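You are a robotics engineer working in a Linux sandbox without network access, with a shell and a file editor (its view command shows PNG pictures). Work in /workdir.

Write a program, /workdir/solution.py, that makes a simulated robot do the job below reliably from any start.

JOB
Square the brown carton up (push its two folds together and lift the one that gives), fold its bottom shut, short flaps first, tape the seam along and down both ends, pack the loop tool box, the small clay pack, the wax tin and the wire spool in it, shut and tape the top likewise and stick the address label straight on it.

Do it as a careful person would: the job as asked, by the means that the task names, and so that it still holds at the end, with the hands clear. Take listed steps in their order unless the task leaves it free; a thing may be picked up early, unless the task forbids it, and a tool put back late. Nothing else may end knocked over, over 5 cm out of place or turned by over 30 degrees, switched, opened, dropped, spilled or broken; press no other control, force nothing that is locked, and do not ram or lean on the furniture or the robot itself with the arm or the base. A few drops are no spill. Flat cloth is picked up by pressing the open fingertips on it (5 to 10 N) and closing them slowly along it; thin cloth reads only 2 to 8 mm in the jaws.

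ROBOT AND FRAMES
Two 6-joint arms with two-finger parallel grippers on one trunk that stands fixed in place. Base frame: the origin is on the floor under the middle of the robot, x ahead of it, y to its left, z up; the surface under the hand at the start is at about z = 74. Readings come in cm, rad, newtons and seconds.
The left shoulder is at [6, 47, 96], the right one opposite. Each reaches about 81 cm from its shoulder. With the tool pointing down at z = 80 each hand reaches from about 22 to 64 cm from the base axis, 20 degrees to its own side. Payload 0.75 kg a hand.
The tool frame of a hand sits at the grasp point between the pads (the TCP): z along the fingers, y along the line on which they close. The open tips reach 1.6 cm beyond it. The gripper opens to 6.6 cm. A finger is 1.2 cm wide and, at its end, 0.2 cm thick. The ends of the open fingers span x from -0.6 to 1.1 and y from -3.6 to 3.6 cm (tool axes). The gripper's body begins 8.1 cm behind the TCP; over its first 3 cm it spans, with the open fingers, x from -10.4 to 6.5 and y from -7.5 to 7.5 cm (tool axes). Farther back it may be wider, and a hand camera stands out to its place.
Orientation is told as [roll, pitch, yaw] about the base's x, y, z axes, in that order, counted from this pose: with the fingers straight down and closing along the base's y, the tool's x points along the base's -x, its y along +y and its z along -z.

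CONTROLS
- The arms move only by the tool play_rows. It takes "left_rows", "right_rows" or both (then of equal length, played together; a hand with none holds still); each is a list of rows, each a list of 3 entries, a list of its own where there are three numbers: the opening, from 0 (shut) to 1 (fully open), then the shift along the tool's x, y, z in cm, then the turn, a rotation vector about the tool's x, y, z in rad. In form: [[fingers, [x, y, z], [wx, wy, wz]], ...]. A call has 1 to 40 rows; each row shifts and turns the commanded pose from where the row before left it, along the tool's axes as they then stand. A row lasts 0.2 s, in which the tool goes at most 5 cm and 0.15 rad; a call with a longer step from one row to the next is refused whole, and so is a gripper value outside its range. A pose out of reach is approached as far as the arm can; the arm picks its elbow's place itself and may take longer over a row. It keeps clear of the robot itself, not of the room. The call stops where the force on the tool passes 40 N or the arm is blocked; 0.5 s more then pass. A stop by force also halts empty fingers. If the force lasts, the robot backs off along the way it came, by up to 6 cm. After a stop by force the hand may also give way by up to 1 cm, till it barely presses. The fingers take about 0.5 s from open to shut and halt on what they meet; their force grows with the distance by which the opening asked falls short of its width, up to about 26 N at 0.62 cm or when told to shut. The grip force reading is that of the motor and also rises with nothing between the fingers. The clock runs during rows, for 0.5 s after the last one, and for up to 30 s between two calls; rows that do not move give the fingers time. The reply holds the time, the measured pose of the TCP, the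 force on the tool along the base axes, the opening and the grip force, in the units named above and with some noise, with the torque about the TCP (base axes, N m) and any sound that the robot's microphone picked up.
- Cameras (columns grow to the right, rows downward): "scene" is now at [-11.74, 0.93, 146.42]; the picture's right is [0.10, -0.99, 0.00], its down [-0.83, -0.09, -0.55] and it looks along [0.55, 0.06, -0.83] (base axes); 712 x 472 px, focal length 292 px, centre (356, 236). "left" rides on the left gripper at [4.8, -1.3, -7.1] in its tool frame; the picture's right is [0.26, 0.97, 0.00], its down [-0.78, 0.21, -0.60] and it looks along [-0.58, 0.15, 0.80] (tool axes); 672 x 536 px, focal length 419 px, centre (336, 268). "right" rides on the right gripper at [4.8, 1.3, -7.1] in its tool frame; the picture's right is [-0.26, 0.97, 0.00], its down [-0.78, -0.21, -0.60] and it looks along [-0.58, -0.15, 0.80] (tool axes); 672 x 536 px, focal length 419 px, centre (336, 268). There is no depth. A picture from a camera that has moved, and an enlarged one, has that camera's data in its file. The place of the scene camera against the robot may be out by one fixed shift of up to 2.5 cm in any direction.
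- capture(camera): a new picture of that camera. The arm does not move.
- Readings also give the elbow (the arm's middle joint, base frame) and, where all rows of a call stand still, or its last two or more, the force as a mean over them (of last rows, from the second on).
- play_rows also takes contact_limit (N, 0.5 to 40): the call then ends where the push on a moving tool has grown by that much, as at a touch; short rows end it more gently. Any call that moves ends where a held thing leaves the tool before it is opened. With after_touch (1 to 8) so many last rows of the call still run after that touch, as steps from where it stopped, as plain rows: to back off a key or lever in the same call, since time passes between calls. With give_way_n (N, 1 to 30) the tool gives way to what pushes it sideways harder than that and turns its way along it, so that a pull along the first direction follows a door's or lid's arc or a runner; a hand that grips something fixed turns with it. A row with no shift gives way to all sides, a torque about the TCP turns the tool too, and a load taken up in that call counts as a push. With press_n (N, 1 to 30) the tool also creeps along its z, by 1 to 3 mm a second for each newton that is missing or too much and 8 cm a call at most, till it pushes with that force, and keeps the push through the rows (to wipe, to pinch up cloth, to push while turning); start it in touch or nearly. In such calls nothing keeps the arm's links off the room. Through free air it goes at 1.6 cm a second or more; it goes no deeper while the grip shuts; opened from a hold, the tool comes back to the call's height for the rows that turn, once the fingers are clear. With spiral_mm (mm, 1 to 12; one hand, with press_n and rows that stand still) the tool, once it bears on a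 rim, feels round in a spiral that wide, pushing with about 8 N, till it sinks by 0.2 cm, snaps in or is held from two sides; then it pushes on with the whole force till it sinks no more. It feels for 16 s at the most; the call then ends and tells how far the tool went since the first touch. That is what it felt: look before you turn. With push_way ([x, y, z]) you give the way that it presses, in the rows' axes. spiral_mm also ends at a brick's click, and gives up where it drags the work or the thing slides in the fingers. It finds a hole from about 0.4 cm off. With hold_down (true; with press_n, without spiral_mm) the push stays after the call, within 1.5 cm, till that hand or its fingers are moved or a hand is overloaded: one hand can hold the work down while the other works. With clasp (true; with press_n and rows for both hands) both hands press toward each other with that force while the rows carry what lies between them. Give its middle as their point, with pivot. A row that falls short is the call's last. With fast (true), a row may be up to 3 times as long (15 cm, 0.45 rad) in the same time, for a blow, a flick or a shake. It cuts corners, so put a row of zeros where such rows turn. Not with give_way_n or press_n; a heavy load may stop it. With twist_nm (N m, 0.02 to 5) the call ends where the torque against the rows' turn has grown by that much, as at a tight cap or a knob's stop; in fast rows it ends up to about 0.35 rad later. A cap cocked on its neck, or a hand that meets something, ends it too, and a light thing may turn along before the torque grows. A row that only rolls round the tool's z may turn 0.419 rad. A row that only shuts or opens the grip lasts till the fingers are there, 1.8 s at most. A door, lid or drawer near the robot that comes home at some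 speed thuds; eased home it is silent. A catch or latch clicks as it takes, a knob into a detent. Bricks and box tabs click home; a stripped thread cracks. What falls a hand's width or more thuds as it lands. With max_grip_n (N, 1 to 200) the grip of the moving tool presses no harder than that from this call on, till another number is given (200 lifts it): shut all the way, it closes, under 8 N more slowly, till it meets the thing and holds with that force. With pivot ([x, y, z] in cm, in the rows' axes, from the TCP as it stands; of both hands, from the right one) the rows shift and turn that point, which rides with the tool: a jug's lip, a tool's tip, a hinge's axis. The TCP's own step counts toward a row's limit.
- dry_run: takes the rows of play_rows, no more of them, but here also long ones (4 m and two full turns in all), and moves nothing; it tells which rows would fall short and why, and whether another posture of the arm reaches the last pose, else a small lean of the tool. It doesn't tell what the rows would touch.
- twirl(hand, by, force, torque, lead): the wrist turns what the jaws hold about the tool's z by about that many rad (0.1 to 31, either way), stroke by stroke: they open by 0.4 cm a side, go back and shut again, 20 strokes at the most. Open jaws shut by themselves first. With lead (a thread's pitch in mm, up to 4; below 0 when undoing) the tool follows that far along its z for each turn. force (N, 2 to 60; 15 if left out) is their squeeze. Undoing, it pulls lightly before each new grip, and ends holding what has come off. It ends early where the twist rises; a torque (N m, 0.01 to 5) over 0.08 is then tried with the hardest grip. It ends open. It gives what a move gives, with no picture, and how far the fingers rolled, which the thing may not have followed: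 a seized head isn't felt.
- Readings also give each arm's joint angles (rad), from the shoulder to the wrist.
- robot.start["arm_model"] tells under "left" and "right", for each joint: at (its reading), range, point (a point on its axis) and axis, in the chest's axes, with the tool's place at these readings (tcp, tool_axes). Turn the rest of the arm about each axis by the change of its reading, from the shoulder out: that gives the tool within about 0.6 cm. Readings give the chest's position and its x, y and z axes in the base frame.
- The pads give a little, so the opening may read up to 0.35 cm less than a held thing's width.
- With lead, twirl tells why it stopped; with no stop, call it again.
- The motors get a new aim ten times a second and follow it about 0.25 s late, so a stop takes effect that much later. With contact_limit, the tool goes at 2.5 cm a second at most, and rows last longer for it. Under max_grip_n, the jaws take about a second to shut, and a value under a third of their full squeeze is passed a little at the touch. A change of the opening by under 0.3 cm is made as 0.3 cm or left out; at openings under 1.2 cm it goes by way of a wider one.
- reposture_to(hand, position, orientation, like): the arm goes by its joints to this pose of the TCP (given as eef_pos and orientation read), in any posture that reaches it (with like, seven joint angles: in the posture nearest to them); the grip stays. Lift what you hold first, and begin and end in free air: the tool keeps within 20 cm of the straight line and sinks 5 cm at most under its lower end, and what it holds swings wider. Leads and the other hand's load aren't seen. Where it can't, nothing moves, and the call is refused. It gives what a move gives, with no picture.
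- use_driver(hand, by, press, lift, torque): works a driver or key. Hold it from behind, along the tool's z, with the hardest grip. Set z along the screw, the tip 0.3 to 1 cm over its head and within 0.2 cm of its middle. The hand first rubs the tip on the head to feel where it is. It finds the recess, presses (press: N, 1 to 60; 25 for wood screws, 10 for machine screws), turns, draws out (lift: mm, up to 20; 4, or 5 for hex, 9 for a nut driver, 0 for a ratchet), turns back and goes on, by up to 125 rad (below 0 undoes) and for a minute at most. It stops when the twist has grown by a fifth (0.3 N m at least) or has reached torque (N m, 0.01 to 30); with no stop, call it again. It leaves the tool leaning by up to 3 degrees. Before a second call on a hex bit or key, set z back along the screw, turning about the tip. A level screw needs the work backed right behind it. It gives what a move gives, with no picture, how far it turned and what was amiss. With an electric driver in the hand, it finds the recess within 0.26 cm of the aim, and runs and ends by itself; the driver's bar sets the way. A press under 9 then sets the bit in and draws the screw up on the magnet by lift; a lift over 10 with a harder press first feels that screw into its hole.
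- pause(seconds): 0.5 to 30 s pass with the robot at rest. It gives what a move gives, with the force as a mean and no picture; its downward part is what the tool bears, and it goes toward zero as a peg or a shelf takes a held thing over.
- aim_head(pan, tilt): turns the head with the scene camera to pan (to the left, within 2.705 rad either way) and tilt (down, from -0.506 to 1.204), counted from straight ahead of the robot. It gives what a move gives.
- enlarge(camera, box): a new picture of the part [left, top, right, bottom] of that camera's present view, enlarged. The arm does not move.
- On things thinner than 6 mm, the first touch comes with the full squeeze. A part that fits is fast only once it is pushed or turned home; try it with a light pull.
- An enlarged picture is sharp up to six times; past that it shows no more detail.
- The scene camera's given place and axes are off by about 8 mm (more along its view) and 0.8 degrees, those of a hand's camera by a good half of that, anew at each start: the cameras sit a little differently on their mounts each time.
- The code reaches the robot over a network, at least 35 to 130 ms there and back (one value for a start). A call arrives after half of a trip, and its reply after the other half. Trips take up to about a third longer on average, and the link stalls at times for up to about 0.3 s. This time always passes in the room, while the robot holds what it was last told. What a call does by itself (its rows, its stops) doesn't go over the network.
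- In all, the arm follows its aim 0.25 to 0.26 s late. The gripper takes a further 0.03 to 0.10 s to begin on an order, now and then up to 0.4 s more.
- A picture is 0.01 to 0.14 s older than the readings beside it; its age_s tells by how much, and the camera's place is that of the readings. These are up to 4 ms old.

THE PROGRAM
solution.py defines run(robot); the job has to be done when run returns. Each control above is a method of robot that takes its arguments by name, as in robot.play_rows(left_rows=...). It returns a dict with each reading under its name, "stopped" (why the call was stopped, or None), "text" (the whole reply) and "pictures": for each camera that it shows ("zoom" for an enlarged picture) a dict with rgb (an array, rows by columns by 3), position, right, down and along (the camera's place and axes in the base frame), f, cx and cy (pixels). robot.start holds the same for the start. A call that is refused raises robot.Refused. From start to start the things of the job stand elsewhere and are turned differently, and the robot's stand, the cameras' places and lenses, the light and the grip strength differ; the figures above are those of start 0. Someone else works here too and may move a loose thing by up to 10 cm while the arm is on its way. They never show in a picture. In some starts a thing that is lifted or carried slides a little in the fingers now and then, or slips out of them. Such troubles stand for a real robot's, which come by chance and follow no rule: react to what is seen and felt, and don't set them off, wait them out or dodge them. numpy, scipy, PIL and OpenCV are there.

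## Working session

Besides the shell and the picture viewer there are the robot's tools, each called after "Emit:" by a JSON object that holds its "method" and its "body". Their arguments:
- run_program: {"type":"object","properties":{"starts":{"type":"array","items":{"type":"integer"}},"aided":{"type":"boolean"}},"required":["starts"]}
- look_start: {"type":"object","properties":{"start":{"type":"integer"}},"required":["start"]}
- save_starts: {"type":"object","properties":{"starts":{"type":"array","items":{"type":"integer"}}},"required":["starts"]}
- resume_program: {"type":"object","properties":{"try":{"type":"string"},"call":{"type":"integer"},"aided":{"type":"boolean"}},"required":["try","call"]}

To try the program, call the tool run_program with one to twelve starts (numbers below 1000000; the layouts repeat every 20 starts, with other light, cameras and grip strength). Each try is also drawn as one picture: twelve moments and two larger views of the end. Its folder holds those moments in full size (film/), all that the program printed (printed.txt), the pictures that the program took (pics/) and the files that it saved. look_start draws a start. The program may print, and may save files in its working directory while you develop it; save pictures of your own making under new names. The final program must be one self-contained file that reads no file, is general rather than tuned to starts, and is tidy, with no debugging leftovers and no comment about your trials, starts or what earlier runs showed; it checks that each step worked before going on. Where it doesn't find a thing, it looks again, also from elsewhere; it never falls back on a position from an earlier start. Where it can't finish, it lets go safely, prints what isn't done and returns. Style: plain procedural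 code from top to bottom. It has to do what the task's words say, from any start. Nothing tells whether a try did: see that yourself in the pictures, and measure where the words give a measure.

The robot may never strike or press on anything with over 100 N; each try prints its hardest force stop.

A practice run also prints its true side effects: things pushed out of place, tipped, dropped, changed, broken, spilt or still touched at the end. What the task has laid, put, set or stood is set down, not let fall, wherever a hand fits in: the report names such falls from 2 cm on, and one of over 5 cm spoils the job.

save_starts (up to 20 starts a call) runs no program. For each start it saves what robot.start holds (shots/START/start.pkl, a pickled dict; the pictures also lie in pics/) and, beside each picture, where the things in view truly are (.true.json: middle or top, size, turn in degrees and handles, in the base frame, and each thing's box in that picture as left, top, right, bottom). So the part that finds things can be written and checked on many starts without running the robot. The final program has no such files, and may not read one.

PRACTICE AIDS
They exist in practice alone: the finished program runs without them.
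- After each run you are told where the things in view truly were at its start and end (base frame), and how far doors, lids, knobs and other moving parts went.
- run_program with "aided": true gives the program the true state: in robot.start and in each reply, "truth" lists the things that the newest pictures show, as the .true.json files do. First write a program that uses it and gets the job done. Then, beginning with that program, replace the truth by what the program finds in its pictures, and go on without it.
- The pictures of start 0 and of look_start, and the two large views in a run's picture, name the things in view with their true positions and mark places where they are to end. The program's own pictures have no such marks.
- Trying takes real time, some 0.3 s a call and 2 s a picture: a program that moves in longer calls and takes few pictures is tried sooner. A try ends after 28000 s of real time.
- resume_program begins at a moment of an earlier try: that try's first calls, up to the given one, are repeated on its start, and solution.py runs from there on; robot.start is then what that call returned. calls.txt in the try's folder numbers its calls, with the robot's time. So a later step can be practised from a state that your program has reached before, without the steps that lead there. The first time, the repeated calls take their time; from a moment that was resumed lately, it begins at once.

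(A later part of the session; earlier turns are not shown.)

```bash
cd /workdir; wc -l dev/*.py solution.py; cat solution.py; cat resume.txt; cat dev/motion.py
```

```text
     9 dev/base0.py
    57 dev/dbg.py
   102 dev/exp_close.py
    49 dev/exp_gun1.py
    33 dev/exp_sq1.py
    56 dev/exp_stand.py
    87 dev/exp_tape.py
    68 dev/exp_tape1.py
    51 dev/exp_tape2.py
    63 dev/fitflat.py
    43 dev/fitjoint.py
    22 dev/fitk.py
   353 dev/job.py
    41 dev/kin.py
    34 dev/layouts.py
    34 dev/lib0.py
   318 dev/motion.py
   161 dev/motion_old.py
    20 dev/t1.py
    28 dev/t2.py
    16 dev/t3.py
    21 dev/tools.py
   226 dev/vision.py
   120 solution.py
  2012 total
import sys; sys.path.insert(0,'/workdir/dev')
from dbg import *
import job; from job import *
G=vec(1.0,.3,0); V=vec(34,-7,84)
def DEBUG(robot,tag,*hands,quiet=False):
    if quiet:
        c,u,w=S['box']; p,R=pose('right'); O=c-11.35*u+.2*UP; r=p+R@rz(-pried()*S.get('sg',1))@ROLLER-O
        take(robot,'scene'); g=TT['red tape gun']; C,Hd=np.array(g['centre'])+G,np.array(g['handles'][0])+G
        d=R.T@(Hd-C); ang=np.degrees(np.arctan2(d[1],d[0])-np.arctan2(-1.85,9.29)); t=C+R@rz(ang)@(vec(-17.8,-3.17,0)-vec(-3.77,1.83,0))-O
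        log(tag,'at',vec(r@u,r@w,r[2]).round(1),'true',vec(t@u,t@w,t[2]).round(1),'pry',round(-ang),round(pried()),'C',(R.T@(C-p)).round(1),'T',round(np.dot(S['read']['right_wrist_torque'],w),2),'Fz',force('right')[2],'d',S['drift'].round(1)); return
    if hands: st(tag,*hands)
    if S.get('pics'): snap(robot,str(tag).replace(' ',''),V,19)
    if S.get('pics'): angles(tag)
job.DEBUG=DEBUG
def hinge(name): t=TT['brown carton '+name]; return np.array(t['pivot'])+G
def frame(robot,end='bottom'):
    take(robot,'scene')
    b,f=hinge(f'back {end} flap'),hinge(f'front {end} flap'); ax=np.array(TT[f'brown carton back {end} flap']['axis'])
    u=unit(ax*[1,1,0]*np.sign(ax[1])); w=np.cross(u,UP); c=min(b,f,key=lambda p:p@w)+7.65*w; c[2]=91.2 if end=='bottom' else 84.1; log('frame',c,np.degrees(np.arctan2(-u[0],u[1]))); return c,u,w
def stand(robot): pass
def place(robot):
    let_go(robot,'right'); park(robot,'right')
    box=frame(robot); u=rz(11)@LEFT; goal=vec(33.5,-9.5,box[0][2]),u,np.cross(u,UP)
    pinch_long_flap(robot,'left',box,4.5,0); carry_box(robot,'left',box,goal); DEBUG(robot,'placed','left')
def flare(robot):
    box=frame(robot); S['pics']=1; pinch_long_flap(robot,'right',box,4.5,0); bend_long_flaps(robot,box,box,4.5,0,-28); let_go(robot,'right'); DEBUG(robot,'flared'); S['pics']=0
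def shortr(robot):
    fold_short_flap(robot,'right',frame(robot))
def shortl(robot):
    let_go(robot,'left'); box=frame(robot)
    fold_short_flap(robot,'left',box); release_short_flaps(robot,box); DEBUG(robot,'rest')
def station(z): u=rz(11)@LEFT; return vec(33.5,-9.5,z),u,np.cross(u,UP)
def bend(robot):
    box=frame(robot); S['pics']=0
    for h in HANDS: log(h,ease(h,[on_long_flap(h,box,6.5,a) for a in range(-28,52,4)])); pinch_long_flap(robot,h,box,6.5,-11)
    bend_long_flaps(robot,box,station(box[0][2]),6.5,-11,50)
    for h in HANDS: let_go(robot,h)
    DEBUG(robot,'rest')
def longs(robot):
    take(robot,'scene'); assert min(TT[f'brown carton {k} bottom flap']['now'] for k in ('left','right'))>80
    press_long_flaps(robot,frame(robot)); park(robot,'right'); hold_seam(robot,frame(robot)); DEBUG(robot,'held','left')
def gun(robot):
    assert min(TT[f'brown carton {k} bottom flap']['now'] for k in ('front','back'))>85
    take_gun(robot,vec(40.8,-45.15,76.3),5); box=S['box']=frame(robot); S['pics']=1
    move(robot,'right',*roller_pose(box,-2,-5.5,-32,-90)[:2]); settle(robot,'right'); DEBUG(robot,'ready','right'); log(S['right']['trim'])
P=14
def Q(robot,tag): DEBUG(robot,tag,quiet=True); DEBUG(robot,tag)
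def tape1(robot):
    S['pics']=0
    S['drift']=np.zeros(3); S['right']['trim']*=0; S['handle']=width('right'); box=S['box']
    roll(robot,box,[(-2,-5.5,-32,-90,0),(-1,-4.5,-32,-90,0),(-.3,-4.5,-32,-90,0)])
    roll_on(robot,box,through([(-.3,-4.5,-32,-90,0,0),(0,-4.2,-32,-90,6,7)],4)+through([(0,-4.2,-32,-90,6,7),(0,0,-32,-90,6,15)],9)+through([(0,0,-32,-90,6,15),(0,3,-32,-90,3,15)],5)); Q(robot,'wall')
    roll(robot,box,[(0,1.5,-32,0,0),(1.5,1.5,-20,0,0),(1.5,0,-15,0,P),(4,0,5,0,P),(9,0,10,0,P)])
def side(robot):
    assert abs(TT['brown carton inside']['top'][1]+10.2)<1
    box=S['box']; press(robot,'left',0*UP); shift(robot,'left',9*UP+5*box[1]); hold_far_flap(robot,box); DEBUG(robot,'side','left')
def tape2(robot):
    box=S['box']; L=46
    roll(robot,box,[(9,0,10,0,P),(20,0,15,0,P),(SEAM-.3,0,22,0,P),(SEAM+.3,0,40,45,5),(SEAM,-.5,L,90,2)]); S['sg']=-1
    roll_on(robot,box,through([(SEAM,-.5,L,90,2,pried()),(SEAM,-1,L,90,5,-5)],4)+through([(SEAM,-1,L,90,5,-5),(SEAM,-5.5,L,90,5,-13)],10)); Q(robot,'wall')
def cut(robot):
    S['pics']=1
    box=S['box']
    keys=[(SEAM,-5.5,46,90,5,-13),(SEAM,-5.5,35,90,5,-13),(SEAM,-5.5,25,90,5,-13),(SEAM+1.5,-5,15,90,0,-6),(SEAM+2.5,-3,5,90,0,0),(SEAM+3,2,0,90,0,0),(SEAM+3,7,0,90,0,0)]
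    for a,b in zip(keys,keys[1:]):
        roll_on(robot,box,through([a,b],5)); Q(robot,b[:3])
def view(robot,hand,P,sight,d,tag):
    best=None
    for a in range(0,360,15):
        R=axes(sight,x=[.3,1,.1])@rz(a)@FACING[hand].T; p=P-unit(sight)*d-R@LENS[hand]; s=slack(ik(hand,p,R))-.3*abs(ik(hand,p,R)[3])+.02*p[2]
        if best is None or s>best[0]: best=(s,p,R)
    swing(robot,hand,*best[1:]); robot.pause(seconds=.5); snap(robot,tag,cam=hand); park(robot,hand)
def ends(robot,end='bottom'):
    c,u,w=frame(robot,end)
    view(robot,'right',c-11*u-2*UP,u-.8*UP+.2*w,28,'rend'); view(robot,'left',c+11*u-2*UP,-u-.8*UP+.2*w,28,'lend')
def back(robot):
    box=S['box']; S['sg']=1; S['pics']=1
    for k in ((12,7,0),(0,7,0),(-8,6,-15)):
        assert not move(robot,'right',*roller_pose(box,*k)[:2]); Q(robot,k)
    press(robot,'left',0*UP); shift(robot,'left',8*UP+box[2]); park(robot,'left'); S['pics']=0
    return_gun(robot,vec(40.8,-45.15,76.3),5); park(robot,'right'); take(robot,'scene'); log(TT['red tape gun']); ends(robot)
def flip(robot):
    S['pics']=1; c,u,w=frame(robot)
    quarter_turn(robot,c,u,0); quarter_turn(robot,c,u,90); park(robot,*HANDS); DEBUG(robot,'up'); log(frame(robot,'top')); log([(k[13:],t.get('pivot')) for k,t in T.items() if 'pivot' in t])
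def top(robot):
    take(robot,'scene'); t=T['brown carton']; u=rz(t['yaw']+90)@LEFT; w=np.cross(u,UP); c=np.array(t['centre'])+G-7.65*w; c[2]=83.8; log('top',c,t['yaw']+90); return c,u,w
def flare2(robot):
    box=top(robot); S['pics']=0; u=rz(11)@LEFT; goal=vec(33.5,-6.5,83.8),u,np.cross(u,UP)
    for h in HANDS: pinch_long_flap(robot,h,box,4.5,0)
    S['pics']=1; bend_long_flaps(robot,box,goal,4.5,0,-55)
    for h in HANDS: let_go(robot,h)
    park(robot,*HANDS); DEBUG(robot,'flared')
NAMES={'loop tool box':'loop tool box','clay pack':'small clay pack','wire spool':'wire spool','wax tin':'wax tin'}
def pack(robot):
    for name in PACKING:
        box=top(robot); pl={n:vec(*(np.array(TT[k]['centre'])+G)[:2],TT[k]['yaw']) for n,k in NAMES.items()}
        obs=[(*pl[n],SIZES[n][0]/2,SIZES[n][1]/2,0,74+SIZES[n][2]) for n in pl if n!=name]+[(42,47.8,0,5.7,5.7,5.7,84.6),(*box[0][:2],101,11.5,11,0,91.5),(57,20.4,7,6,6,0,81.6)]
        S['pics']=0; pick(robot,'left',name,pl[name],obs); S['pics']=1; put_in(robot,name,box); park(robot,'left'); DEBUG(robot,'in'); log([(n,T[k]['centre'],T[k]['yaw']) for n,k in NAMES.items() if k in T])
def shorts2(robot):
    S['pics']=0; box=top(robot); pinch_long_flap(robot,'left',box,4.5,-19); fold_short_flap(robot,'right',box); S['pics']=1; DEBUG(robot,'r'); S['pics']=0
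    let_go(robot,'left'); box=top(robot); fold_short_flap(robot,'left',box); release_short_flaps(robot,box); S['pics']=1; DEBUG(robot,'rest')
def bend2(robot):
    box=top(robot); S['pics']=0
    for h in HANDS: log(h,ease(h,[on_long_flap(h,box,6.5,a) for a in range(-20,52,4)])); pinch_long_flap(robot,h,box,6.5,-20)
    bend_long_flaps(robot,box,station(83.8),6.5,-20,50)
    for h in HANDS: let_go(robot,h)
    S['pics']=1; DEBUG(robot,'rest')
def longs2(robot):
    S['pics']=0; press_long_flaps(robot,top(robot)); park(robot,'right'); S['pics']=1; DEBUG(robot,'pressed'); hold_seam(robot,top(robot)); DEBUG(robot,'held','left')
def gun2(robot):
    S['pics']=0; take(robot,'scene'); g=TT['red tape gun']; take_gun(robot,np.array(g['centre'])+G+rz(g['yaw'])@vec(-3.77,-1.83,-.6),g['yaw']); S['box']=top(robot)
def tape3(robot):
    S['sg']=1; box=S['box']; tape_first_half(robot,box); S['pics']=1; DEBUG(robot,'half'); S['pics']=0
    press(robot,'left',0*UP); shift(robot,'left',9*UP+5*box[1]); hold_far_flap(robot,box)
def tape4(robot):
    box=S['box']; tape_second_half(robot,box); S['pics']=1; DEBUG(robot,'cut'); S['pics']=0
    press(robot,'left',0*UP); shift(robot,'left',8*UP+box[2]); park(robot,'left')
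    return_gun(robot,vec(40.8,-45.15,76.3),5); park(robot,'right'); c,u,w=top(robot)
    view(robot,'right',c-11*u-2*UP,u-.8*UP+.2*w,28,'rend'); view(robot,'left',c+11*u-2*UP,-u-.8*UP+.2*w,28,'lend')
def run(robot): drive(robot,[stand,place,flare,shortr,shortl,bend,longs,gun,tape1,side,tape2,cut,back,flip,flare2,pack,shorts2,bend2,longs2,gun2,tape3,tape4])
079_start6 pack
import re

import cv2
import numpy as np
from scipy.ndimage import map_coordinates
from scipy.optimize import least_squares
from scipy.spatial.transform import Rotation as Rot

HANDS = ('left', 'right')
TABLE = 74.0
UP = np.array([0.0, 0.0, 1.0])
DOWN = np.diag([-1.0, 1.0, -1.0])
SHOULDER = {'left': np.array([6.0, 47.0, 96.0]), 'right': np.array([6.0, -47.0, 96.0])}
SIGN = {'left': -1, 'right': 1}
Q_LOW = np.array([-3.054, -1.815, 0.035, -3.054, -1.8326, -3.054])
Q_HIGH = np.array([3.054, 1.2217, 3.1067, 3.054, 2.199, 3.054])
HAND_LENGTH = 19.97
TIP = np.array([0.25, 0.0, 1.56])
STIFFNESS = np.array([140.0, 290.0, 450.0, 65.0, 180.0, 20.0])
SAG = np.radians([0.0, 0.19, 0.075, 0.55, 0.25, 0.0])
FRICTION = np.radians([0.17, 0.35, 0.25, 0.26, 0.22, 0.18])
LOAD_FRICTION = np.radians([0.0, 0.085, 0.06, 0.0, 0.0, 0.0])
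S = {}


class Failure(Exception):
    pass


# ---------------------------------------------------------------- geometry

def vec(*v):
    return np.array(v, float)


def unit(v):
    return np.asarray(v, float) / np.linalg.norm(v)


def turn(v):
    return Rot.from_rotvec(np.asarray(v, float)).as_matrix()


def rotvec(R):
    return Rot.from_matrix(R).as_rotvec()


def cos_sin(degrees):
    return np.cos(np.radians(degrees)), np.sin(np.radians(degrees))


def rx(degrees):
    c, s = cos_sin(degrees)
    return np.array([[1, 0, 0], [0, c, -s], [0, s, c]])


def ry(degrees):
    c, s = cos_sin(degrees)
    return np.array([[c, 0, s], [0, 1, 0], [-s, 0, c]])


def rz(degrees):
    c, s = cos_sin(degrees)
    return np.array([[c, -s, 0], [s, c, 0], [0, 0, 1]])


def axes(z, x=None, y=None):
    """The rotation with the given z axis whose x (or y) axis is nearest to the given one."""
    z = unit(z)
    if x is None:
        x = np.cross(y, z)
    x = unit(np.asarray(x, float) - z * np.dot(x, z))
    return np.stack([x, np.cross(z, x), z], 1)


# ---------------------------------------------------------------- the arms

def links(hand, q):
    """Joint axes, elbow, wrist and the tool's axes."""
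    s, d = SIGN[hand], np.degrees(q)
    upper = rz(s * d[0]) @ ry(d[1])
    fore = upper @ ry(d[2])
    rolled = fore @ rz(s * d[3])
    R = rolled @ ry(d[4]) @ rz(s * d[5])
    elbow = SHOULDER[hand] + upper @ vec(6, 0, 30)
    hinges = np.array([s * UP, upper[:, 1], upper[:, 1], s * fore[:, 2], rolled[:, 1], s * R[:, 2]])
    return hinges, elbow, elbow + 30 * fore[:, 2], R


def fk(hand, q):
    _, _, wrist, R = links(hand, q)
    return wrist + HAND_LENGTH * R[:, 2], R


def ik(hand, p, R, flip=1):
    """Joint angles for a pose, with the wrist bent to the side given by flip."""
    s = SIGN[hand]
    w = np.asarray(p) - HAND_LENGTH * R[:, 2] - SHOULDER[hand]
    upper, kink = np.hypot(6, 30), np.arctan2(6, 30)
    c = np.clip((w @ w - upper ** 2 - 900) / (60 * upper), -1, 1)
    bend = np.arccos(c)
    q0 = np.arctan2(w[1], w[0])
    q1 = np.arctan2(np.hypot(w[0], w[1]), w[2]) - np.arctan2(30 * np.sin(bend), upper + 30 * c) - kink
    M = (rz(np.degrees(q0)) @ ry(np.degrees(q1 + bend + kink))).T @ R
    return vec(s * q0, q1, bend + kink, s * np.arctan2(flip * M[1, 2], flip * M[0, 2]),
               flip * np.arccos(np.clip(M[2, 2], -1, 1)), s * np.arctan2(flip * M[2, 1], -flip * M[2, 0]))


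def slack(q):
    """How far a posture is from the joints' ends, the stretched arm and the straight wrist."""
    return min((q - Q_LOW).min(), (Q_HIGH - q).min(), q[2] - 0.45, abs(q[4]) - 0.15, 2.0 - q[4])


def ease(hand, path, flip=1):
    """The least slack along a path; below zero also where the wrist would have to spin round."""
    q = np.array([ik(hand, *point[:2], flip) for point in path])
    return min(min(slack(a) for a in q), 1 - np.abs(np.diff(q, axis=0)).max(initial=0))


def leverage(hand, q, point):
    """Rows: the torque in N m at each joint for 1 N at the point."""
    hinges, elbow, wrist, _ = links(hand, q)
    roots = np.array([SHOULDER[hand], SHOULDER[hand], elbow, elbow, wrist, wrist])
    return np.cross(hinges, point - roots) / 100


def weight(hand, q):
    """The torque of the arm's own weight at each joint."""
    _, elbow, wrist, R = links(hand, q)
    parts = ((2, 7.8, 0.35 * SHOULDER[hand] + 0.65 * elbow), (3, 2.9, 0.6 * elbow + 0.4 * wrist),
             (4, 3.9, 0.2 * elbow + 0.8 * wrist), (6, 7.8, wrist + R @ vec(-1, 0, 9)))
    return -sum(load * leverage(hand, q, centre)[:, 2] * (np.arange(6) < last) for last, load, centre in parts)


def note(reply):
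    S['read'].update({key: value for key, value in reply.items() if key != 'pictures'})
    return reply


def read_pose(hand):
    r = S['read']
    return np.array(r[hand + '_eef_pos']), Rot.from_euler('xyz', r[hand + '_orientation']).as_matrix() @ DOWN


def read_joints(hand):
    return np.delete(S['read'][hand + '_joint angles'], 2)


def joints(hand):
    return read_joints(hand) + S[hand]['offset']


def pose(hand):
    return fk(hand, joints(hand))


def tip(hand):
    p, R = pose(hand)
    return p + R @ TIP


def width(hand):
    return S['read'][hand + '_width']


def force(hand):
    return np.array(S['read'][hand + '_contact_force'])


def begin(robot):
    S.clear()
    S['read'] = {}
    note(robot.start)
    for hand in HANDS:
        S[hand] = dict(offset=np.zeros(6), mount=np.zeros(6), grip=1.0, load=None, contact=TIP, carrying=False,
                       sent=read_pose(hand))
        rest(hand)


def rest(hand):
    """Takes the place where the arm stands for its aim."""
    arm = S[hand]
    arm.update(aim=pose(hand), q=joints(hand), way=np.zeros(6), trim=np.zeros(6), push=np.zeros(3), strain=np.zeros(6),
               goal=(*arm['sent'], arm['grip']))


def command(hand, q):
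    """The pose to ask for so that the soft, rubbing joints come to rest at q, bearing their load and pushing as wanted."""
    arm = S[hand]
    p, R = fk(hand, q)
    strain = leverage(hand, q, p + R @ arm['contact']) @ arm['push'] / STIFFNESS
    if arm['load'] is not None:
        strain += arm['load'][0] * leverage(hand, q, p + R @ arm['load'][1])[:, 2] / STIFFNESS
    arm.update(way=np.clip(arm['way'] + (q - arm['q'] + strain - arm['strain']) / 0.004, -1, 1), q=q, strain=strain)
    torque = weight(hand, q)
    lead = arm['way'] * (FRICTION + LOAD_FRICTION * np.abs(torque)) - SAG * torque + strain + arm['trim']
    return fk(hand, q - arm['offset'] + lead)


def swing(robot, hand, p, R):
    """Goes to a pose by the joints, through free air, never below the straight line."""
    arm = S[hand]
    start, goal = arm['q'], ik(hand, p, R)
    low, path = arm['aim'][0][2], []
    for t in np.linspace(0, 1, 2 + int(np.abs((goal - start) * vec(2, 2, 1.5, 1, 1, 1)).max() / 0.12))[1:]:
        place, facing = fk(hand, start + (goal - start) * t)
        place[2] = max(place[2], low + (p[2] - low) * t)
        path.append((place, facing))
    arm['trim'] = np.zeros(6)
    return play(robot, {hand: path})


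def line(a, b, step=2.0, angle=0.1, count=None):
    w = rotvec(a[1].T @ b[1])
    if count is None:
        count = int(max(1, np.ceil(np.linalg.norm(b[0] - a[0]) / step), np.ceil(np.linalg.norm(w) / angle)))
    return [(a[0] + (b[0] - a[0]) * t, a[1] @ turn(w * t)) for t in np.arange(1, count + 1) / count]


def play(robot, paths, **options):
    """Leads the hands along lists of poses, in step with each other; a pose may carry an opening and a push.

    Gives None, or why the motion was cut short."""
    hands, goals = tuple(paths) if options else HANDS, []
    for k in range(max(len(path) for path in paths.values())):
        for hand, path in paths.items():
            arm, point = S[hand], path[min(k, len(path) - 1)]
            arm.update(zip(('aim', 'grip', 'push'), (point[:2], *point[2:])))
            arm['goal'] = (*command(hand, ik(hand, *arm['aim'], np.sign(arm['q'][4]))), float(np.clip(arm['grip'], 0, 1)))
        goals.append({hand: S[hand]['goal'] for hand in hands})
    while goals:
        trail, done = {hand: [S[hand]['sent']] for hand in hands}, []
        for k, goal in enumerate(goals):
            pieces = max(len(line(trail[hand][-1], goal[hand], 4.8, 0.145)) for hand in hands)
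            done += [k] * (pieces - 1) + [k + 1]
            for hand in hands:
                trail[hand] += [(p, R, goal[hand][2]) for p, R in line(trail[hand][-1], goal[hand], count=pieces)]
        rows = {hand + '_rows': [[b[2], (a[1].T @ (b[0] - a[0])).tolist(), rotvec(a[1].T @ b[1]).tolist()]
                                 for a, b in zip(poses, poses[1:41])] for hand, poses in trail.items()}
        reply = note(robot.play_rows(**rows, **options))
        why, last = reply['stopped'], min(40, len(done))
        if not why and 'out of reach' in reply['text']:
            for hand in paths:
                anchor(robot, hand)
            return 'out of reach'
        for hand in hands:
            S[hand]['sent'] = sent_after_stop(hand, trail[hand], why) if why else trail[hand][last][:2]
        if why and 'left the tool' in why and not any(S[hand]['carrying'] for hand in paths):
            row = re.search(r'row (\d+)', why)
            goals = goals[min(done[min(int(row[1]), last) - 1 if row else last - 1], len(goals) - 1):]
        elif why:
            for hand in paths:
                rest(hand)
            return why
        else:
            goals = goals[done[last - 1]:]
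    return None


def anchor(robot, hand):
    """Makes the commanded pose known again by sending the arm to where it stands."""
    r, S[hand]['sent'] = S['read'], read_pose(hand)
    try:
        note(robot.reposture_to(hand=hand, position=list(r[hand + '_eef_pos']), orientation=list(r[hand + '_orientation']),
                                like=list(r[hand + '_joint angles'])))
    except robot.Refused:
        pass
    rest(hand)


def sent_after_stop(hand, poses, why):
    row = re.search(r'row (\d+)', why)
    if not row or "row's line" not in why:
        return read_pose(hand)
    a, b = poses[int(row[1]) - 1:int(row[1]) + 1]
    d = b[0] - a[0]
    t = (read_pose(hand)[0] - a[0]) @ d / max(d @ d, 1e-9)
    return a[0] + t * d, a[1] @ turn(rotvec(a[1].T @ b[1]) * np.clip(t, 0, 1))


def move(robot, hand, p=None, R=None, step=2.0, angle=0.1, **options):
    a = S[hand]['aim']
    b = (a[0] if p is None else np.array(p, float), a[1] if R is None else R)
    return play(robot, {hand: line(a, b, step, angle)}, **options)


def shift(robot, hand, d, **options):
    return move(robot, hand, S[hand]['aim'][0] + np.asarray(d, float), **options)


def grip(robot, hand, opening, rows=2, **options):
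    S[hand]['grip'] = opening
    return play(robot, {hand: [S[hand]['aim']] * rows}, **options)


def pushing(hand, push, rows=6):
    """The path on which a hand stays where it is and its push changes to the given force."""
    arm = S[hand]
    return [(*arm['aim'], arm['grip'], f) for f in np.linspace(arm['push'], push, rows + 1)[1:]]


def press(robot, hand, push, rows=6):
    return play(robot, {hand: pushing(hand, push, rows)})


def settle(robot, *hands, within=0.15, times=3):
    """Trims the commands till the hands stand at their aims."""
    for _ in range(times):
        off = [h for h in hands if within < np.linalg.norm(pose(h)[0] - S[h]['aim'][0]) < 4]
        if not off:
            break
        for hand in off:
            arm = S[hand]
            error = arm['q'] - joints(hand)
            worth = np.abs(error) > 0.0015
            arm['way'] = np.where(worth, np.sign(error), arm['way'])
            arm['trim'] = arm['trim'] + error * worth
        play(robot, {hand: [S[hand]['aim']] * 2 for hand in off})
```

```bash
cd /workdir; cat dev/job.py
```

```text
from vision import *

SIDE = {'left': 1, 'right': -1}
OTHER = {'left': 'right', 'right': 'left'}
LEFT = vec(0, 1, 0)
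HALF_LENGTH, HALF_WIDTH = 11.15, 7.65


def at(point, R, *opening):
    """The pose that puts the fingertips at a point."""
    return (point - R @ TIP, R, *opening)


def leaning(toward, degrees, x):
    """The tool pointing down, with its wrist leant toward a side."""
    c, s = cos_sin(degrees)
    return axes(-s * np.asarray(toward) - c * UP, x=x)


def approach(robot, hand, p, R, opening=None, by=None):
    """Comes to a pose from a point a little off it, from behind and above if none is given."""
    if opening is not None:
        S[hand]['grip'] = opening
    swing(robot, hand, p + (3 * UP - 5 * R[:, 2] if by is None else by), R)
    move(robot, hand, p, step=1.5)
    settle(robot, hand)


def withdraw(robot, hand, back=6, up=3):
    shift(robot, hand, up * UP - back * S[hand]['aim'][1][:, 2])


def park(robot, *hands):
    for hand in hands:
        swing(robot, hand, PARK[hand], DOWN)


def on_long_flap(hand, box, along, angle, tilt=None, gap=0):
    """The pose with the jaws astride a long flap: the near one for the left hand, the far one for the right.

    Angles count inward from upright; with a gap, the inner finger lies on the flap."""
    (c, u, w), k = box, SIDE[hand]
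    flap, tool = (np.array(cos_sin(a)) @ [UP, k * w] for a in (angle, angle if tilt is None else tilt))
    R = axes(-np.array(cos_sin(18 + 4 * along if hand == 'left' else 48)) @ [tool, k * u], x=u)
    point = c - k * HALF_WIDTH * w + along * k * u + (4.5 + 0.3 * gap) * flap
    return at(point - gap / 2 * R[:, 1] * np.sign(k * w @ R[:, 1]), R, gap / 6.6)


def pinch_long_flap(robot, hand, box, along, angle):
    p, R, _ = on_long_flap(hand, box, along, angle)
    approach(robot, hand, p, R, 0.6, -8 * R[:, 2])
    grip(robot, hand, 0, 4)


def let_go(robot, hand):
    grip(robot, hand, 0.5, 3)
    withdraw(robot, hand, 7, 1)


def carry_box(robot, hand, box, goal):
    """Takes the light carton, held by a flap, to another place."""
    p, R = S[hand]['aim']
    angle = np.degrees(np.arctan2(np.cross(box[1], goal[1])[2], box[1] @ goal[1]))
    play(robot, {hand: [(box[0] + t * (goal[0] - box[0]) + rz(t * angle) @ (p - box[0]) + min(1, 5 * t, 5 - 5 * t) * 0.8 * UP,
                         rz(t * angle) @ R) for t in np.linspace(0, 1, 16)[1:]]})
    settle(robot, hand)


def through(keys, count=5):
    """Points on the straight lines from key to key."""
    return [point for a, b in zip(keys, keys[1:]) for point in np.linspace(a, b, count + 1)[1:]]


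def between(box, goal, t):
    u = unit(box[1] + t * (goal[1] - box[1]))
    return box[0] + t * (goal[0] - box[0]), u, np.cross(u, UP)


def bend_long_flaps(robot, box, goal, along, start, angle):
    """Bends the two pinched long flaps alike, taking the carton to its goal meanwhile, and eases them back."""
    keys = [(start, start, 0)] + ([(angle, angle, 0)] if angle > -30 else [(-28, -28, 0), (-30, -28, 3.5), (angle, -28, 3.5)])
    play(robot, {hand: [on_long_flap(hand, between(box, goal, min(1, k / 10)), along, *key)
                        for k, key in enumerate(through(keys, 12))] for hand in HANDS})
    DEBUG(robot, 'bent', *HANDS)
    note(robot.pause(seconds=4))
    keys = [keys[-1], (0.45 * angle, 0.45 * angle, keys[-1][2])]
    play(robot, {hand: [on_long_flap(hand, goal, along, *key) for key in through(keys, 8)] for hand in HANDS})


def over_short_hinge(hand, box, inward, height, lean, gap):
    """The pose that puts the inner fingertip at a place measured from the hinge of the hand's short flap."""
    (c, u, w), k = box, SIDE[hand]
    R = leaning(k * u, lean, k * w)
    point = c + k * (HALF_LENGTH - inward) * u + (height - 0.4) * UP - (3.2 if hand == 'left' else 5) * w
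    return at(point + gap / 2 * R[:, 1] * np.sign(k * u @ R[:, 1]), R, gap / 6.6)


def fold_short_flap(robot, hand, box):
    """Pushes a short flap in next to the near wall, then nips it against its wall so that it will stay level."""
    keys = [(-2.4, 5.8, 30, 0), (0, 6, 30, 0), (3.6, 5.2, 30, 0), (5.4, 3.6, 20, 0), (5.6, 2.6, 14, 6.6), (5.5, -0.9, 14, 6.6),
            (4.7, -2.1, 14, 5.8), (3.2, -2.8, 14, 4.2), (1.3, -2.8, 14, 1.35)]
    approach(robot, hand, *over_short_hinge(hand, box, *keys[0]), 6 * UP + SIDE[hand] * box[1])
    for i, j in ((0, 2), (2, 4), (4, 5), (5, 7), (7, 8)):
        play(robot, {hand: [over_short_hinge(hand, box, *key) for key in through(keys[i:j + 1])]})
        DEBUG(robot, j, hand)


def release_short_flaps(robot, box):
    note(robot.pause(seconds=10))
    keys = [(1.3, -2.8, 14, 1.35), (3, -2, 14, 4.2), (3, 2, 14, 4.6), (1, 9, 14, 4.6)]
    play(robot, {hand: [over_short_hinge(hand, box, *key) for key in through(keys)] for hand in HANDS})


def press_long_flaps(robot, box):
    """Pushes both half-shut long flaps down at once, so that the carton stays where it is."""
    c, u, w = box

    def arc(hand, angle):
        k, (cos, sin) = SIDE[hand], cos_sin(angle)
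        r = np.interp(angle, [0, 90], [6.2, 5.2])
        point = c + k * (HALF_WIDTH - r * sin + cos) * w + (r * cos + 0.3 * sin) * UP
        return at(point, leaning(k * LEFT, 45, vec(-1, 0, 0)))
    for hand in HANDS:
        approach(robot, hand, *arc(hand, 8), 0, 6 * UP + 3 * SIDE[hand] * w)
    for lo, hi in ((8, 45), (45, 70), (70, 104)):
        play(robot, {hand: [arc(hand, a) for a in np.linspace(lo, hi, 9)[1:]] for hand in HANDS})
        DEBUG(robot, hi, *HANDS)
    note(robot.pause(seconds=6))
    play(robot, {hand: [arc(hand, a) for a in np.linspace(100, 30, 9)] for hand in HANDS})
    for hand in HANDS:
        withdraw(robot, hand, 5, 4)


def hold_seam(robot, box):
    """Holds both long flaps down with the open left hand, one finger on each."""
    c, u, w = box
    R = leaning(u, 45, -u)
    path = [at(c + 6 * u + (5.3 * cos + 0.6) * UP, R, min(1, (HALF_WIDTH - 5.3 * sin - 0.2) / 3.3))
            for cos, sin in map(cos_sin, np.linspace(40, 90, 10))]
    approach(robot, 'left', *path[0], 3 * UP)
    play(robot, {'left': [(*point, -k * 0.8 * UP) for k, point in enumerate(path)]})
    press(robot, 'left', -HOLD * UP)


HOLD = 18
ROLLER, ROLL, GUN_LOAD = vec(-17.8, -3.17, -0.7), vec(-7.8, 2.8, -0.7), (3.8, vec(-8.5, 1.4, -0.4))


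def gun_facing(yaw, pitch, lean):
    c, s = cos_sin(lean)
    return rz(yaw) @ ry(pitch) @ axes([1, 0, 0], x=[0, s, c])


def gun_rising(handle, yaw):
    """The way from the gun lying on its side to the gun standing on its nose, the table bearing it all the while."""
    path = []
    for turned, pitch, lean, dx, dy in through([(-90, 90, -90, 0, 0), (-63, 50, -75, 4, -1), (-40, 20, -42, 9, -1)], 10):
        R = gun_facing(yaw + turned, pitch, lean)
        z, p = R[2], handle + rz(yaw - 5) @ vec(dx, dy, 0)
        flat = vec(z[0], z[1], 0) / (np.hypot(z[0], z[1]) + 0.02)
        p[2] = TABLE + 0.2 - min((c - r * flat - 2.7 * np.sign(z[2]) * UP) @ z for c, r in ((ROLLER, 1.9), (ROLL, 5.3)))
        path.append((p, R))
    return path


def take_gun(robot, handle, yaw):
    approach(robot, 'right', handle + 4 * UP, rz(yaw) @ DOWN, 0.8, 8 * UP)
    move(robot, 'right', handle, step=1)
    grip(robot, 'right', 0, 4)
    play(robot, {'right': gun_rising(handle, yaw)})
    S['right'].update(load=GUN_LOAD, contact=ROLLER)
    move(robot, 'right', S['right']['aim'][0] + vec(-3, 0, 14), gun_facing(-25, 5, -15))


def return_gun(robot, handle, yaw):
    path = gun_rising(handle, yaw)[::-1] + [(handle, rz(yaw) @ DOWN)]
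    move(robot, 'right', path[0][0] + vec(-3, 0, 14), gun_facing(-25, 5, -15))
    move(robot, 'right', *path[0])
    S['right'].update(load=None, contact=TIP)
    play(robot, {'right': path})
    grip(robot, 'right', 0.8, 3)
    shift(robot, 'right', 12 * UP)


def roller_pose(box, along, height, lean, facing=0, push=0, twist=0):
    """The pose that puts the gun's roller on a place of the seam, measured from its right end.

    Facing tells the surface there: -90 on the right wall, 0 on top and 90 on the left wall.
    Twist is the angle by which the hand is turned ahead of the gun."""
    c, u, w = box
    R, normal = axes(w, x=np.array(cos_sin(lean)) @ [UP, u]), np.array(cos_sin(facing)) @ [UP, u]
    return c + (along - SEAM / 2) * u + (height + 0.2) * UP + 1.25 * normal - R @ ROLLER, R @ rz(twist), 0, -push * normal


def pried():
    """The angle by which the gun's handle has levered the jaws open."""
    return np.clip(35 * (width('right') - S['handle'] - 0.03), 0, 25)


def roll_on(robot, box, keys):
    """Leads the roller through keys, offset along the surface by what the soft arm has been straying."""
    normal = np.array(cos_sin(keys[-1][3])) @ [UP, box[1]]
    S['drift'] -= normal * (normal @ S['drift'])
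    play(robot, {'right': [(p + S['drift'], *rest) for p, *rest in (roller_pose(box, *key) for key in keys)]})


def roll(robot, box, keys):
    """Rolls the gun from key to key in short pieces, steering by the readings."""
    for a, b in zip(keys, keys[1:]):
        pieces = int(np.ceil((np.abs(np.subtract(b, a)) / vec(2.5, 2, 12, 45, 20)).max()))
        for part in np.split(np.array(through([a, b], 5 * pieces)), pieces):
            roll_on(robot, box, [(*key, pried()) for key in part])
            (p, R), (q, Q) = roller_pose(box, *part[-1])[:2], pose('right')
            S['drift'] = np.clip(S['drift'] + 0.7 * (p + R @ ROLLER - q - Q @ rz(-pried()) @ ROLLER), -2.5, 2.5)
            DEBUG(robot, part[-1].round(1), 'right', quiet=True)
        DEBUG(robot, b)


SEAM = 22.7


def hold_far_flap(robot, box):
    """Bears on the carton with the left hand, beside the gun's way."""
    c, u, w = box
    side = unit(w + u)
    R = leaning(side, 58, side)
    approach(robot, 'left', *at(c + 5.5 * w + 7.5 * u + 1.8 * UP, R), 0.25, 7 * UP + 3 * u)
    shift(robot, 'left', -1.0 * UP, step=0.5)
    press(robot, 'left', -12 * UP)


def tape_first_half(robot, box):
    """Lays tape up the right wall and onto the seam, while the left hand holds the flaps."""
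    move(robot, 'right', *roller_pose(box, -2, -5.5, -32, -90)[:2])
    settle(robot, 'right')
    S.update(drift=np.zeros(3), handle=width('right'))
    S['right']['trim'] = np.zeros(6)
    roll(robot, box, [(-2, -5.5, -32, -90, 0), (-1, -4.5, -32, -90, 0), (-0.3, -4.5, -32, -90, 0)])
    keys = [(-0.3, -4.5, -32, -90, 0, 0), (0, -4.2, -32, -90, 6, 7), (0, -2.1, -32, -90, 6, 11), (0, 0, -32, -90, 6, 15),
            (0, 3, -32, -90, 3, 15)]
    roll_on(robot, box, through(keys, 4))
    DEBUG(robot, 'wall', quiet=True)
    roll(robot, box, [(0, 1.5, -32, 0, 0), (1.5, 1.5, -20, 0, 0), (1.5, 0, -15, 0, 14), (4, 0, 5, 0, 14), (9, 0, 10, 0, 14)])


def tape_second_half(robot, box):
    """Lays tape along the rest of the seam and down the left wall, and tips the gun back onto its blade."""
    roll(robot, box, [(9, 0, 10, 0, 14), (20, 0, 15, 0, 14), (SEAM - 0.3, 0, 22, 0, 14), (SEAM + 0.3, 0, 40, 45, 5), (SEAM, -0.5, 46, 90, 2)])
    keys = [(SEAM, -0.5, 46, 90, 2, 0), (SEAM, -1, 46, 90, 5, -5), (SEAM, -3.2, 46, 90, 5, -9), (SEAM, -5.5, 46, 90, 5, -13)]
    roll_on(robot, box, through(keys, 5))
    DEBUG(robot, 'wall', quiet=True)
    roll_on(robot, box, through([keys[-1], (SEAM, -5.5, 32, 90, 5, -13)], 6))
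    DEBUG(robot, 'cut', quiet=True)
    keys = [(SEAM, -5.5, 32, 90, 5, -13), (SEAM + 1.5, -5, 15, 90, 0, -6), (SEAM + 2.5, -3, 5, 90, 0, 0), (SEAM + 3, 7, 0, 90, 0, 0),
            (SEAM / 2, 8, 0, 90, 0, 0), (0, 8, 0, 90, 0, 0), (-9, 7, -15, 90, 0, 0)]
    roll_on(robot, box, through(keys, 5))


def quarter_turn(robot, place, u, start):
    """Clasps the carton by its ends and rolls it toward the robot by a right angle, close above the table.

    Start tells how far it has been rolled from standing on its top flaps. The right fingertips turn it, the left are a pivot."""
    w = np.cross(u, UP)
    depth, tilt = (4.5, -0.1) if start == 0 else (7.6, 0.1)

    def clasp(hand, angle, gap, push, lift=0):
        k, (cos, sin) = SIDE[hand], cos_sin(start + angle)
        opening, side = sin * w - cos * UP, cos * w + sin * UP
        middle = vec(*place[:2], TABLE + 8.7 * abs(cos) + 7.85 * sin + lift) + (depth - 8.7) * opening + 2.8 * side
        R = leaning(u, 48, -u) if hand == 'left' else axes(u - tilt * opening, x=-opening)
        return *at(middle + k * (SEAM / 2 + gap + 0.55 * (k > 0)) * u, R), k < 0, -k * push * u

    for hand in HANDS:
        approach(robot, hand, *clasp(hand, 0, 2, 0)[:3], 8 * UP + SIDE[hand] * u)
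    for keys, count in (([(0, 2, 0, 0), (0, -0.2, 0, 0), (0, -0.2, 11, 0)], 6), ([(0, -0.2, 11, 0), (10, -0.2, 11, 1), (45, -0.2, 11, 1)], 7),
                        ([(45, -0.2, 11, 1), (80, -0.2, 11, 1), (90, -0.2, 11, 0)], 7), ([(90, -0.2, 11, 0), (90, 0, 0, 0), (90, 2, 0, 0)], 5)):
        log_ease = [ease(hand, [clasp(hand, *key) for key in through(keys, count)]) for hand in HANDS]
        play(robot, {hand: [clasp(hand, *key) for key in through(keys, count)] for hand in HANDS})
        DEBUG(robot, (keys[-1][0], np.round(log_ease, 2).tolist()), *HANDS)
    play(robot, {hand: line(S[hand]['aim'], (S[hand]['aim'][0] + 8 * UP, S[hand]['aim'][1])) for hand in HANDS})


SIZES = {'loop tool box': (13, 3.8, 2.4), 'clay pack': (9, 4.5, 3.2), 'wax tin': (5.1, 5.1, 2.6), 'wire spool': (4.8, 4.8, 3.4)}
PACKING = {'loop tool box': (3.2, 0, 14), 'clay pack': (-3.2, 0, -14), 'wire spool': (3.2, 2.6, 10), 'wax tin': (-3.2, 3.3, -10)}
BODY = (((-2.5, 2.5), (-7.5, 7.5), (-11, -7.8)), ((-10.4, -2), (-2.3, 2.3), (-13, -7.5)), ((2, 6.5), (-3, 3), (-11, -7.3)),
        ((-2.5, 2.5), (-3, 3), (-20, -11)))


def hull(opening):
    """Points all over the hand, in the tool's frame."""
    body = [np.stack(np.meshgrid(*[np.linspace(a, b, 2 + int((b - a) / 2.5)) for a, b in part]), -1).reshape(-1, 3) for part in BODY]
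    fingers = [(0.25 + x * (0.85 + 0.05 * k), side * (3.3 * opening + y * (0.3 + 0.2 * k)), 1.56 - k)
               for k in range(9) for x in (-1, 0, 1) for side in (-1, 1) for y in (0, 1)]
    return np.vstack([*body, fingers])


def clearance(points, things):
    """How far points keep from things, each given as (x, y, yaw, half length, half width, rounding, top)."""
    least = 99
    for x, y, yaw, a, b, r, top in things:
        local = np.abs((points - vec(x, y, 0)) @ rz(yaw))[:, :2] - vec(a - r, b - r)
        beside = np.linalg.norm(np.maximum(local, 0), axis=1) + np.minimum(local.max(1), 0) - r
        least = min(least, np.maximum(beside, points[:, 2] - top).min())
    return least


def in_hand(name):
    """The tool's pose on a thing, in the frame of the middle of its underside."""
    R = leaning(vec(1, 0, 0), 16, vec(1, 0, 0))
    return at(vec(-0.3, 0, 0.9), R)


def best_grasp(hand, name, place, obstacles):
    length, wide, _ = SIZES[name]
    opening, (offset, facing), choices = min(1, (wide + 2) / 6.6), in_hand(name), []
    for yaw in place[2] + np.arange(0, 360, 180 if length > wide else 15):
        p, R = vec(*place[:2], TABLE) + rz(yaw) @ offset, rz(yaw) @ facing
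        room = clearance(p + hull(opening) @ R.T, obstacles)
        reach = ease(hand, [(p, R), (p + 8 * UP, R)])
        choices.append((min(room, 1.5) + 5 * min(reach, 0.2) + 0.1 * reach, p, R, opening))
    return max(choices, key=lambda choice: choice[0])


def pick(robot, hand, name, place, obstacles):
    score, p, R, opening = best_grasp(hand, name, place, obstacles)
    approach(robot, hand, p + 3 * UP, R, opening, 9 * UP)
    move(robot, hand, p, step=0.7)
    grip(robot, hand, 0, 7, max_grip_n=12)
    DEBUG(robot, (name, round(score, 2)), hand)
    shift(robot, hand, 9 * UP)


def put_in(robot, name, box):
    (c, u, w), (aside, level, tilt), (offset, facing) = box, PACKING[name], in_hand(name)

    def holding(along, height, share):
        R = turn(-np.radians(tilt * share) * u) @ axes(UP, x=u)
        floor = TABLE + 0.9 + level + share * SIZES[name][1] / 2 * abs(cos_sin(tilt)[1])
        return vec(*c[:2], floor + height * (17.5 - level)) + along * u + aside * share * w + R @ offset, R @ facing

    swing(robot, 'left', *holding(20, 1, 0))
    path = [holding(*key) for key in through([(20, 1, 0), (10, 1, 0), (3, 1, 0), (0.5, 0.6, 0.3), (0, 0.35, 0.9), (0, 0.12, 1)], 4)]
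    play(robot, {'left': path})
    settle(robot, 'left')
    DEBUG(robot, ('over', round(ease('left', path), 2)), 'left')
    move(robot, 'left', *holding(0, 0, 1), step=0.5)
    DEBUG(robot, 'down', 'left')
    grip(robot, 'left', (SIZES[name][1] + 1.2) / 6.6, 4, max_grip_n=200)
    withdraw(robot, 'left', 3, 0)
    play(robot, {'left': path[-6:3:-1]})


def DEBUG(robot, *a, **k): pass
```

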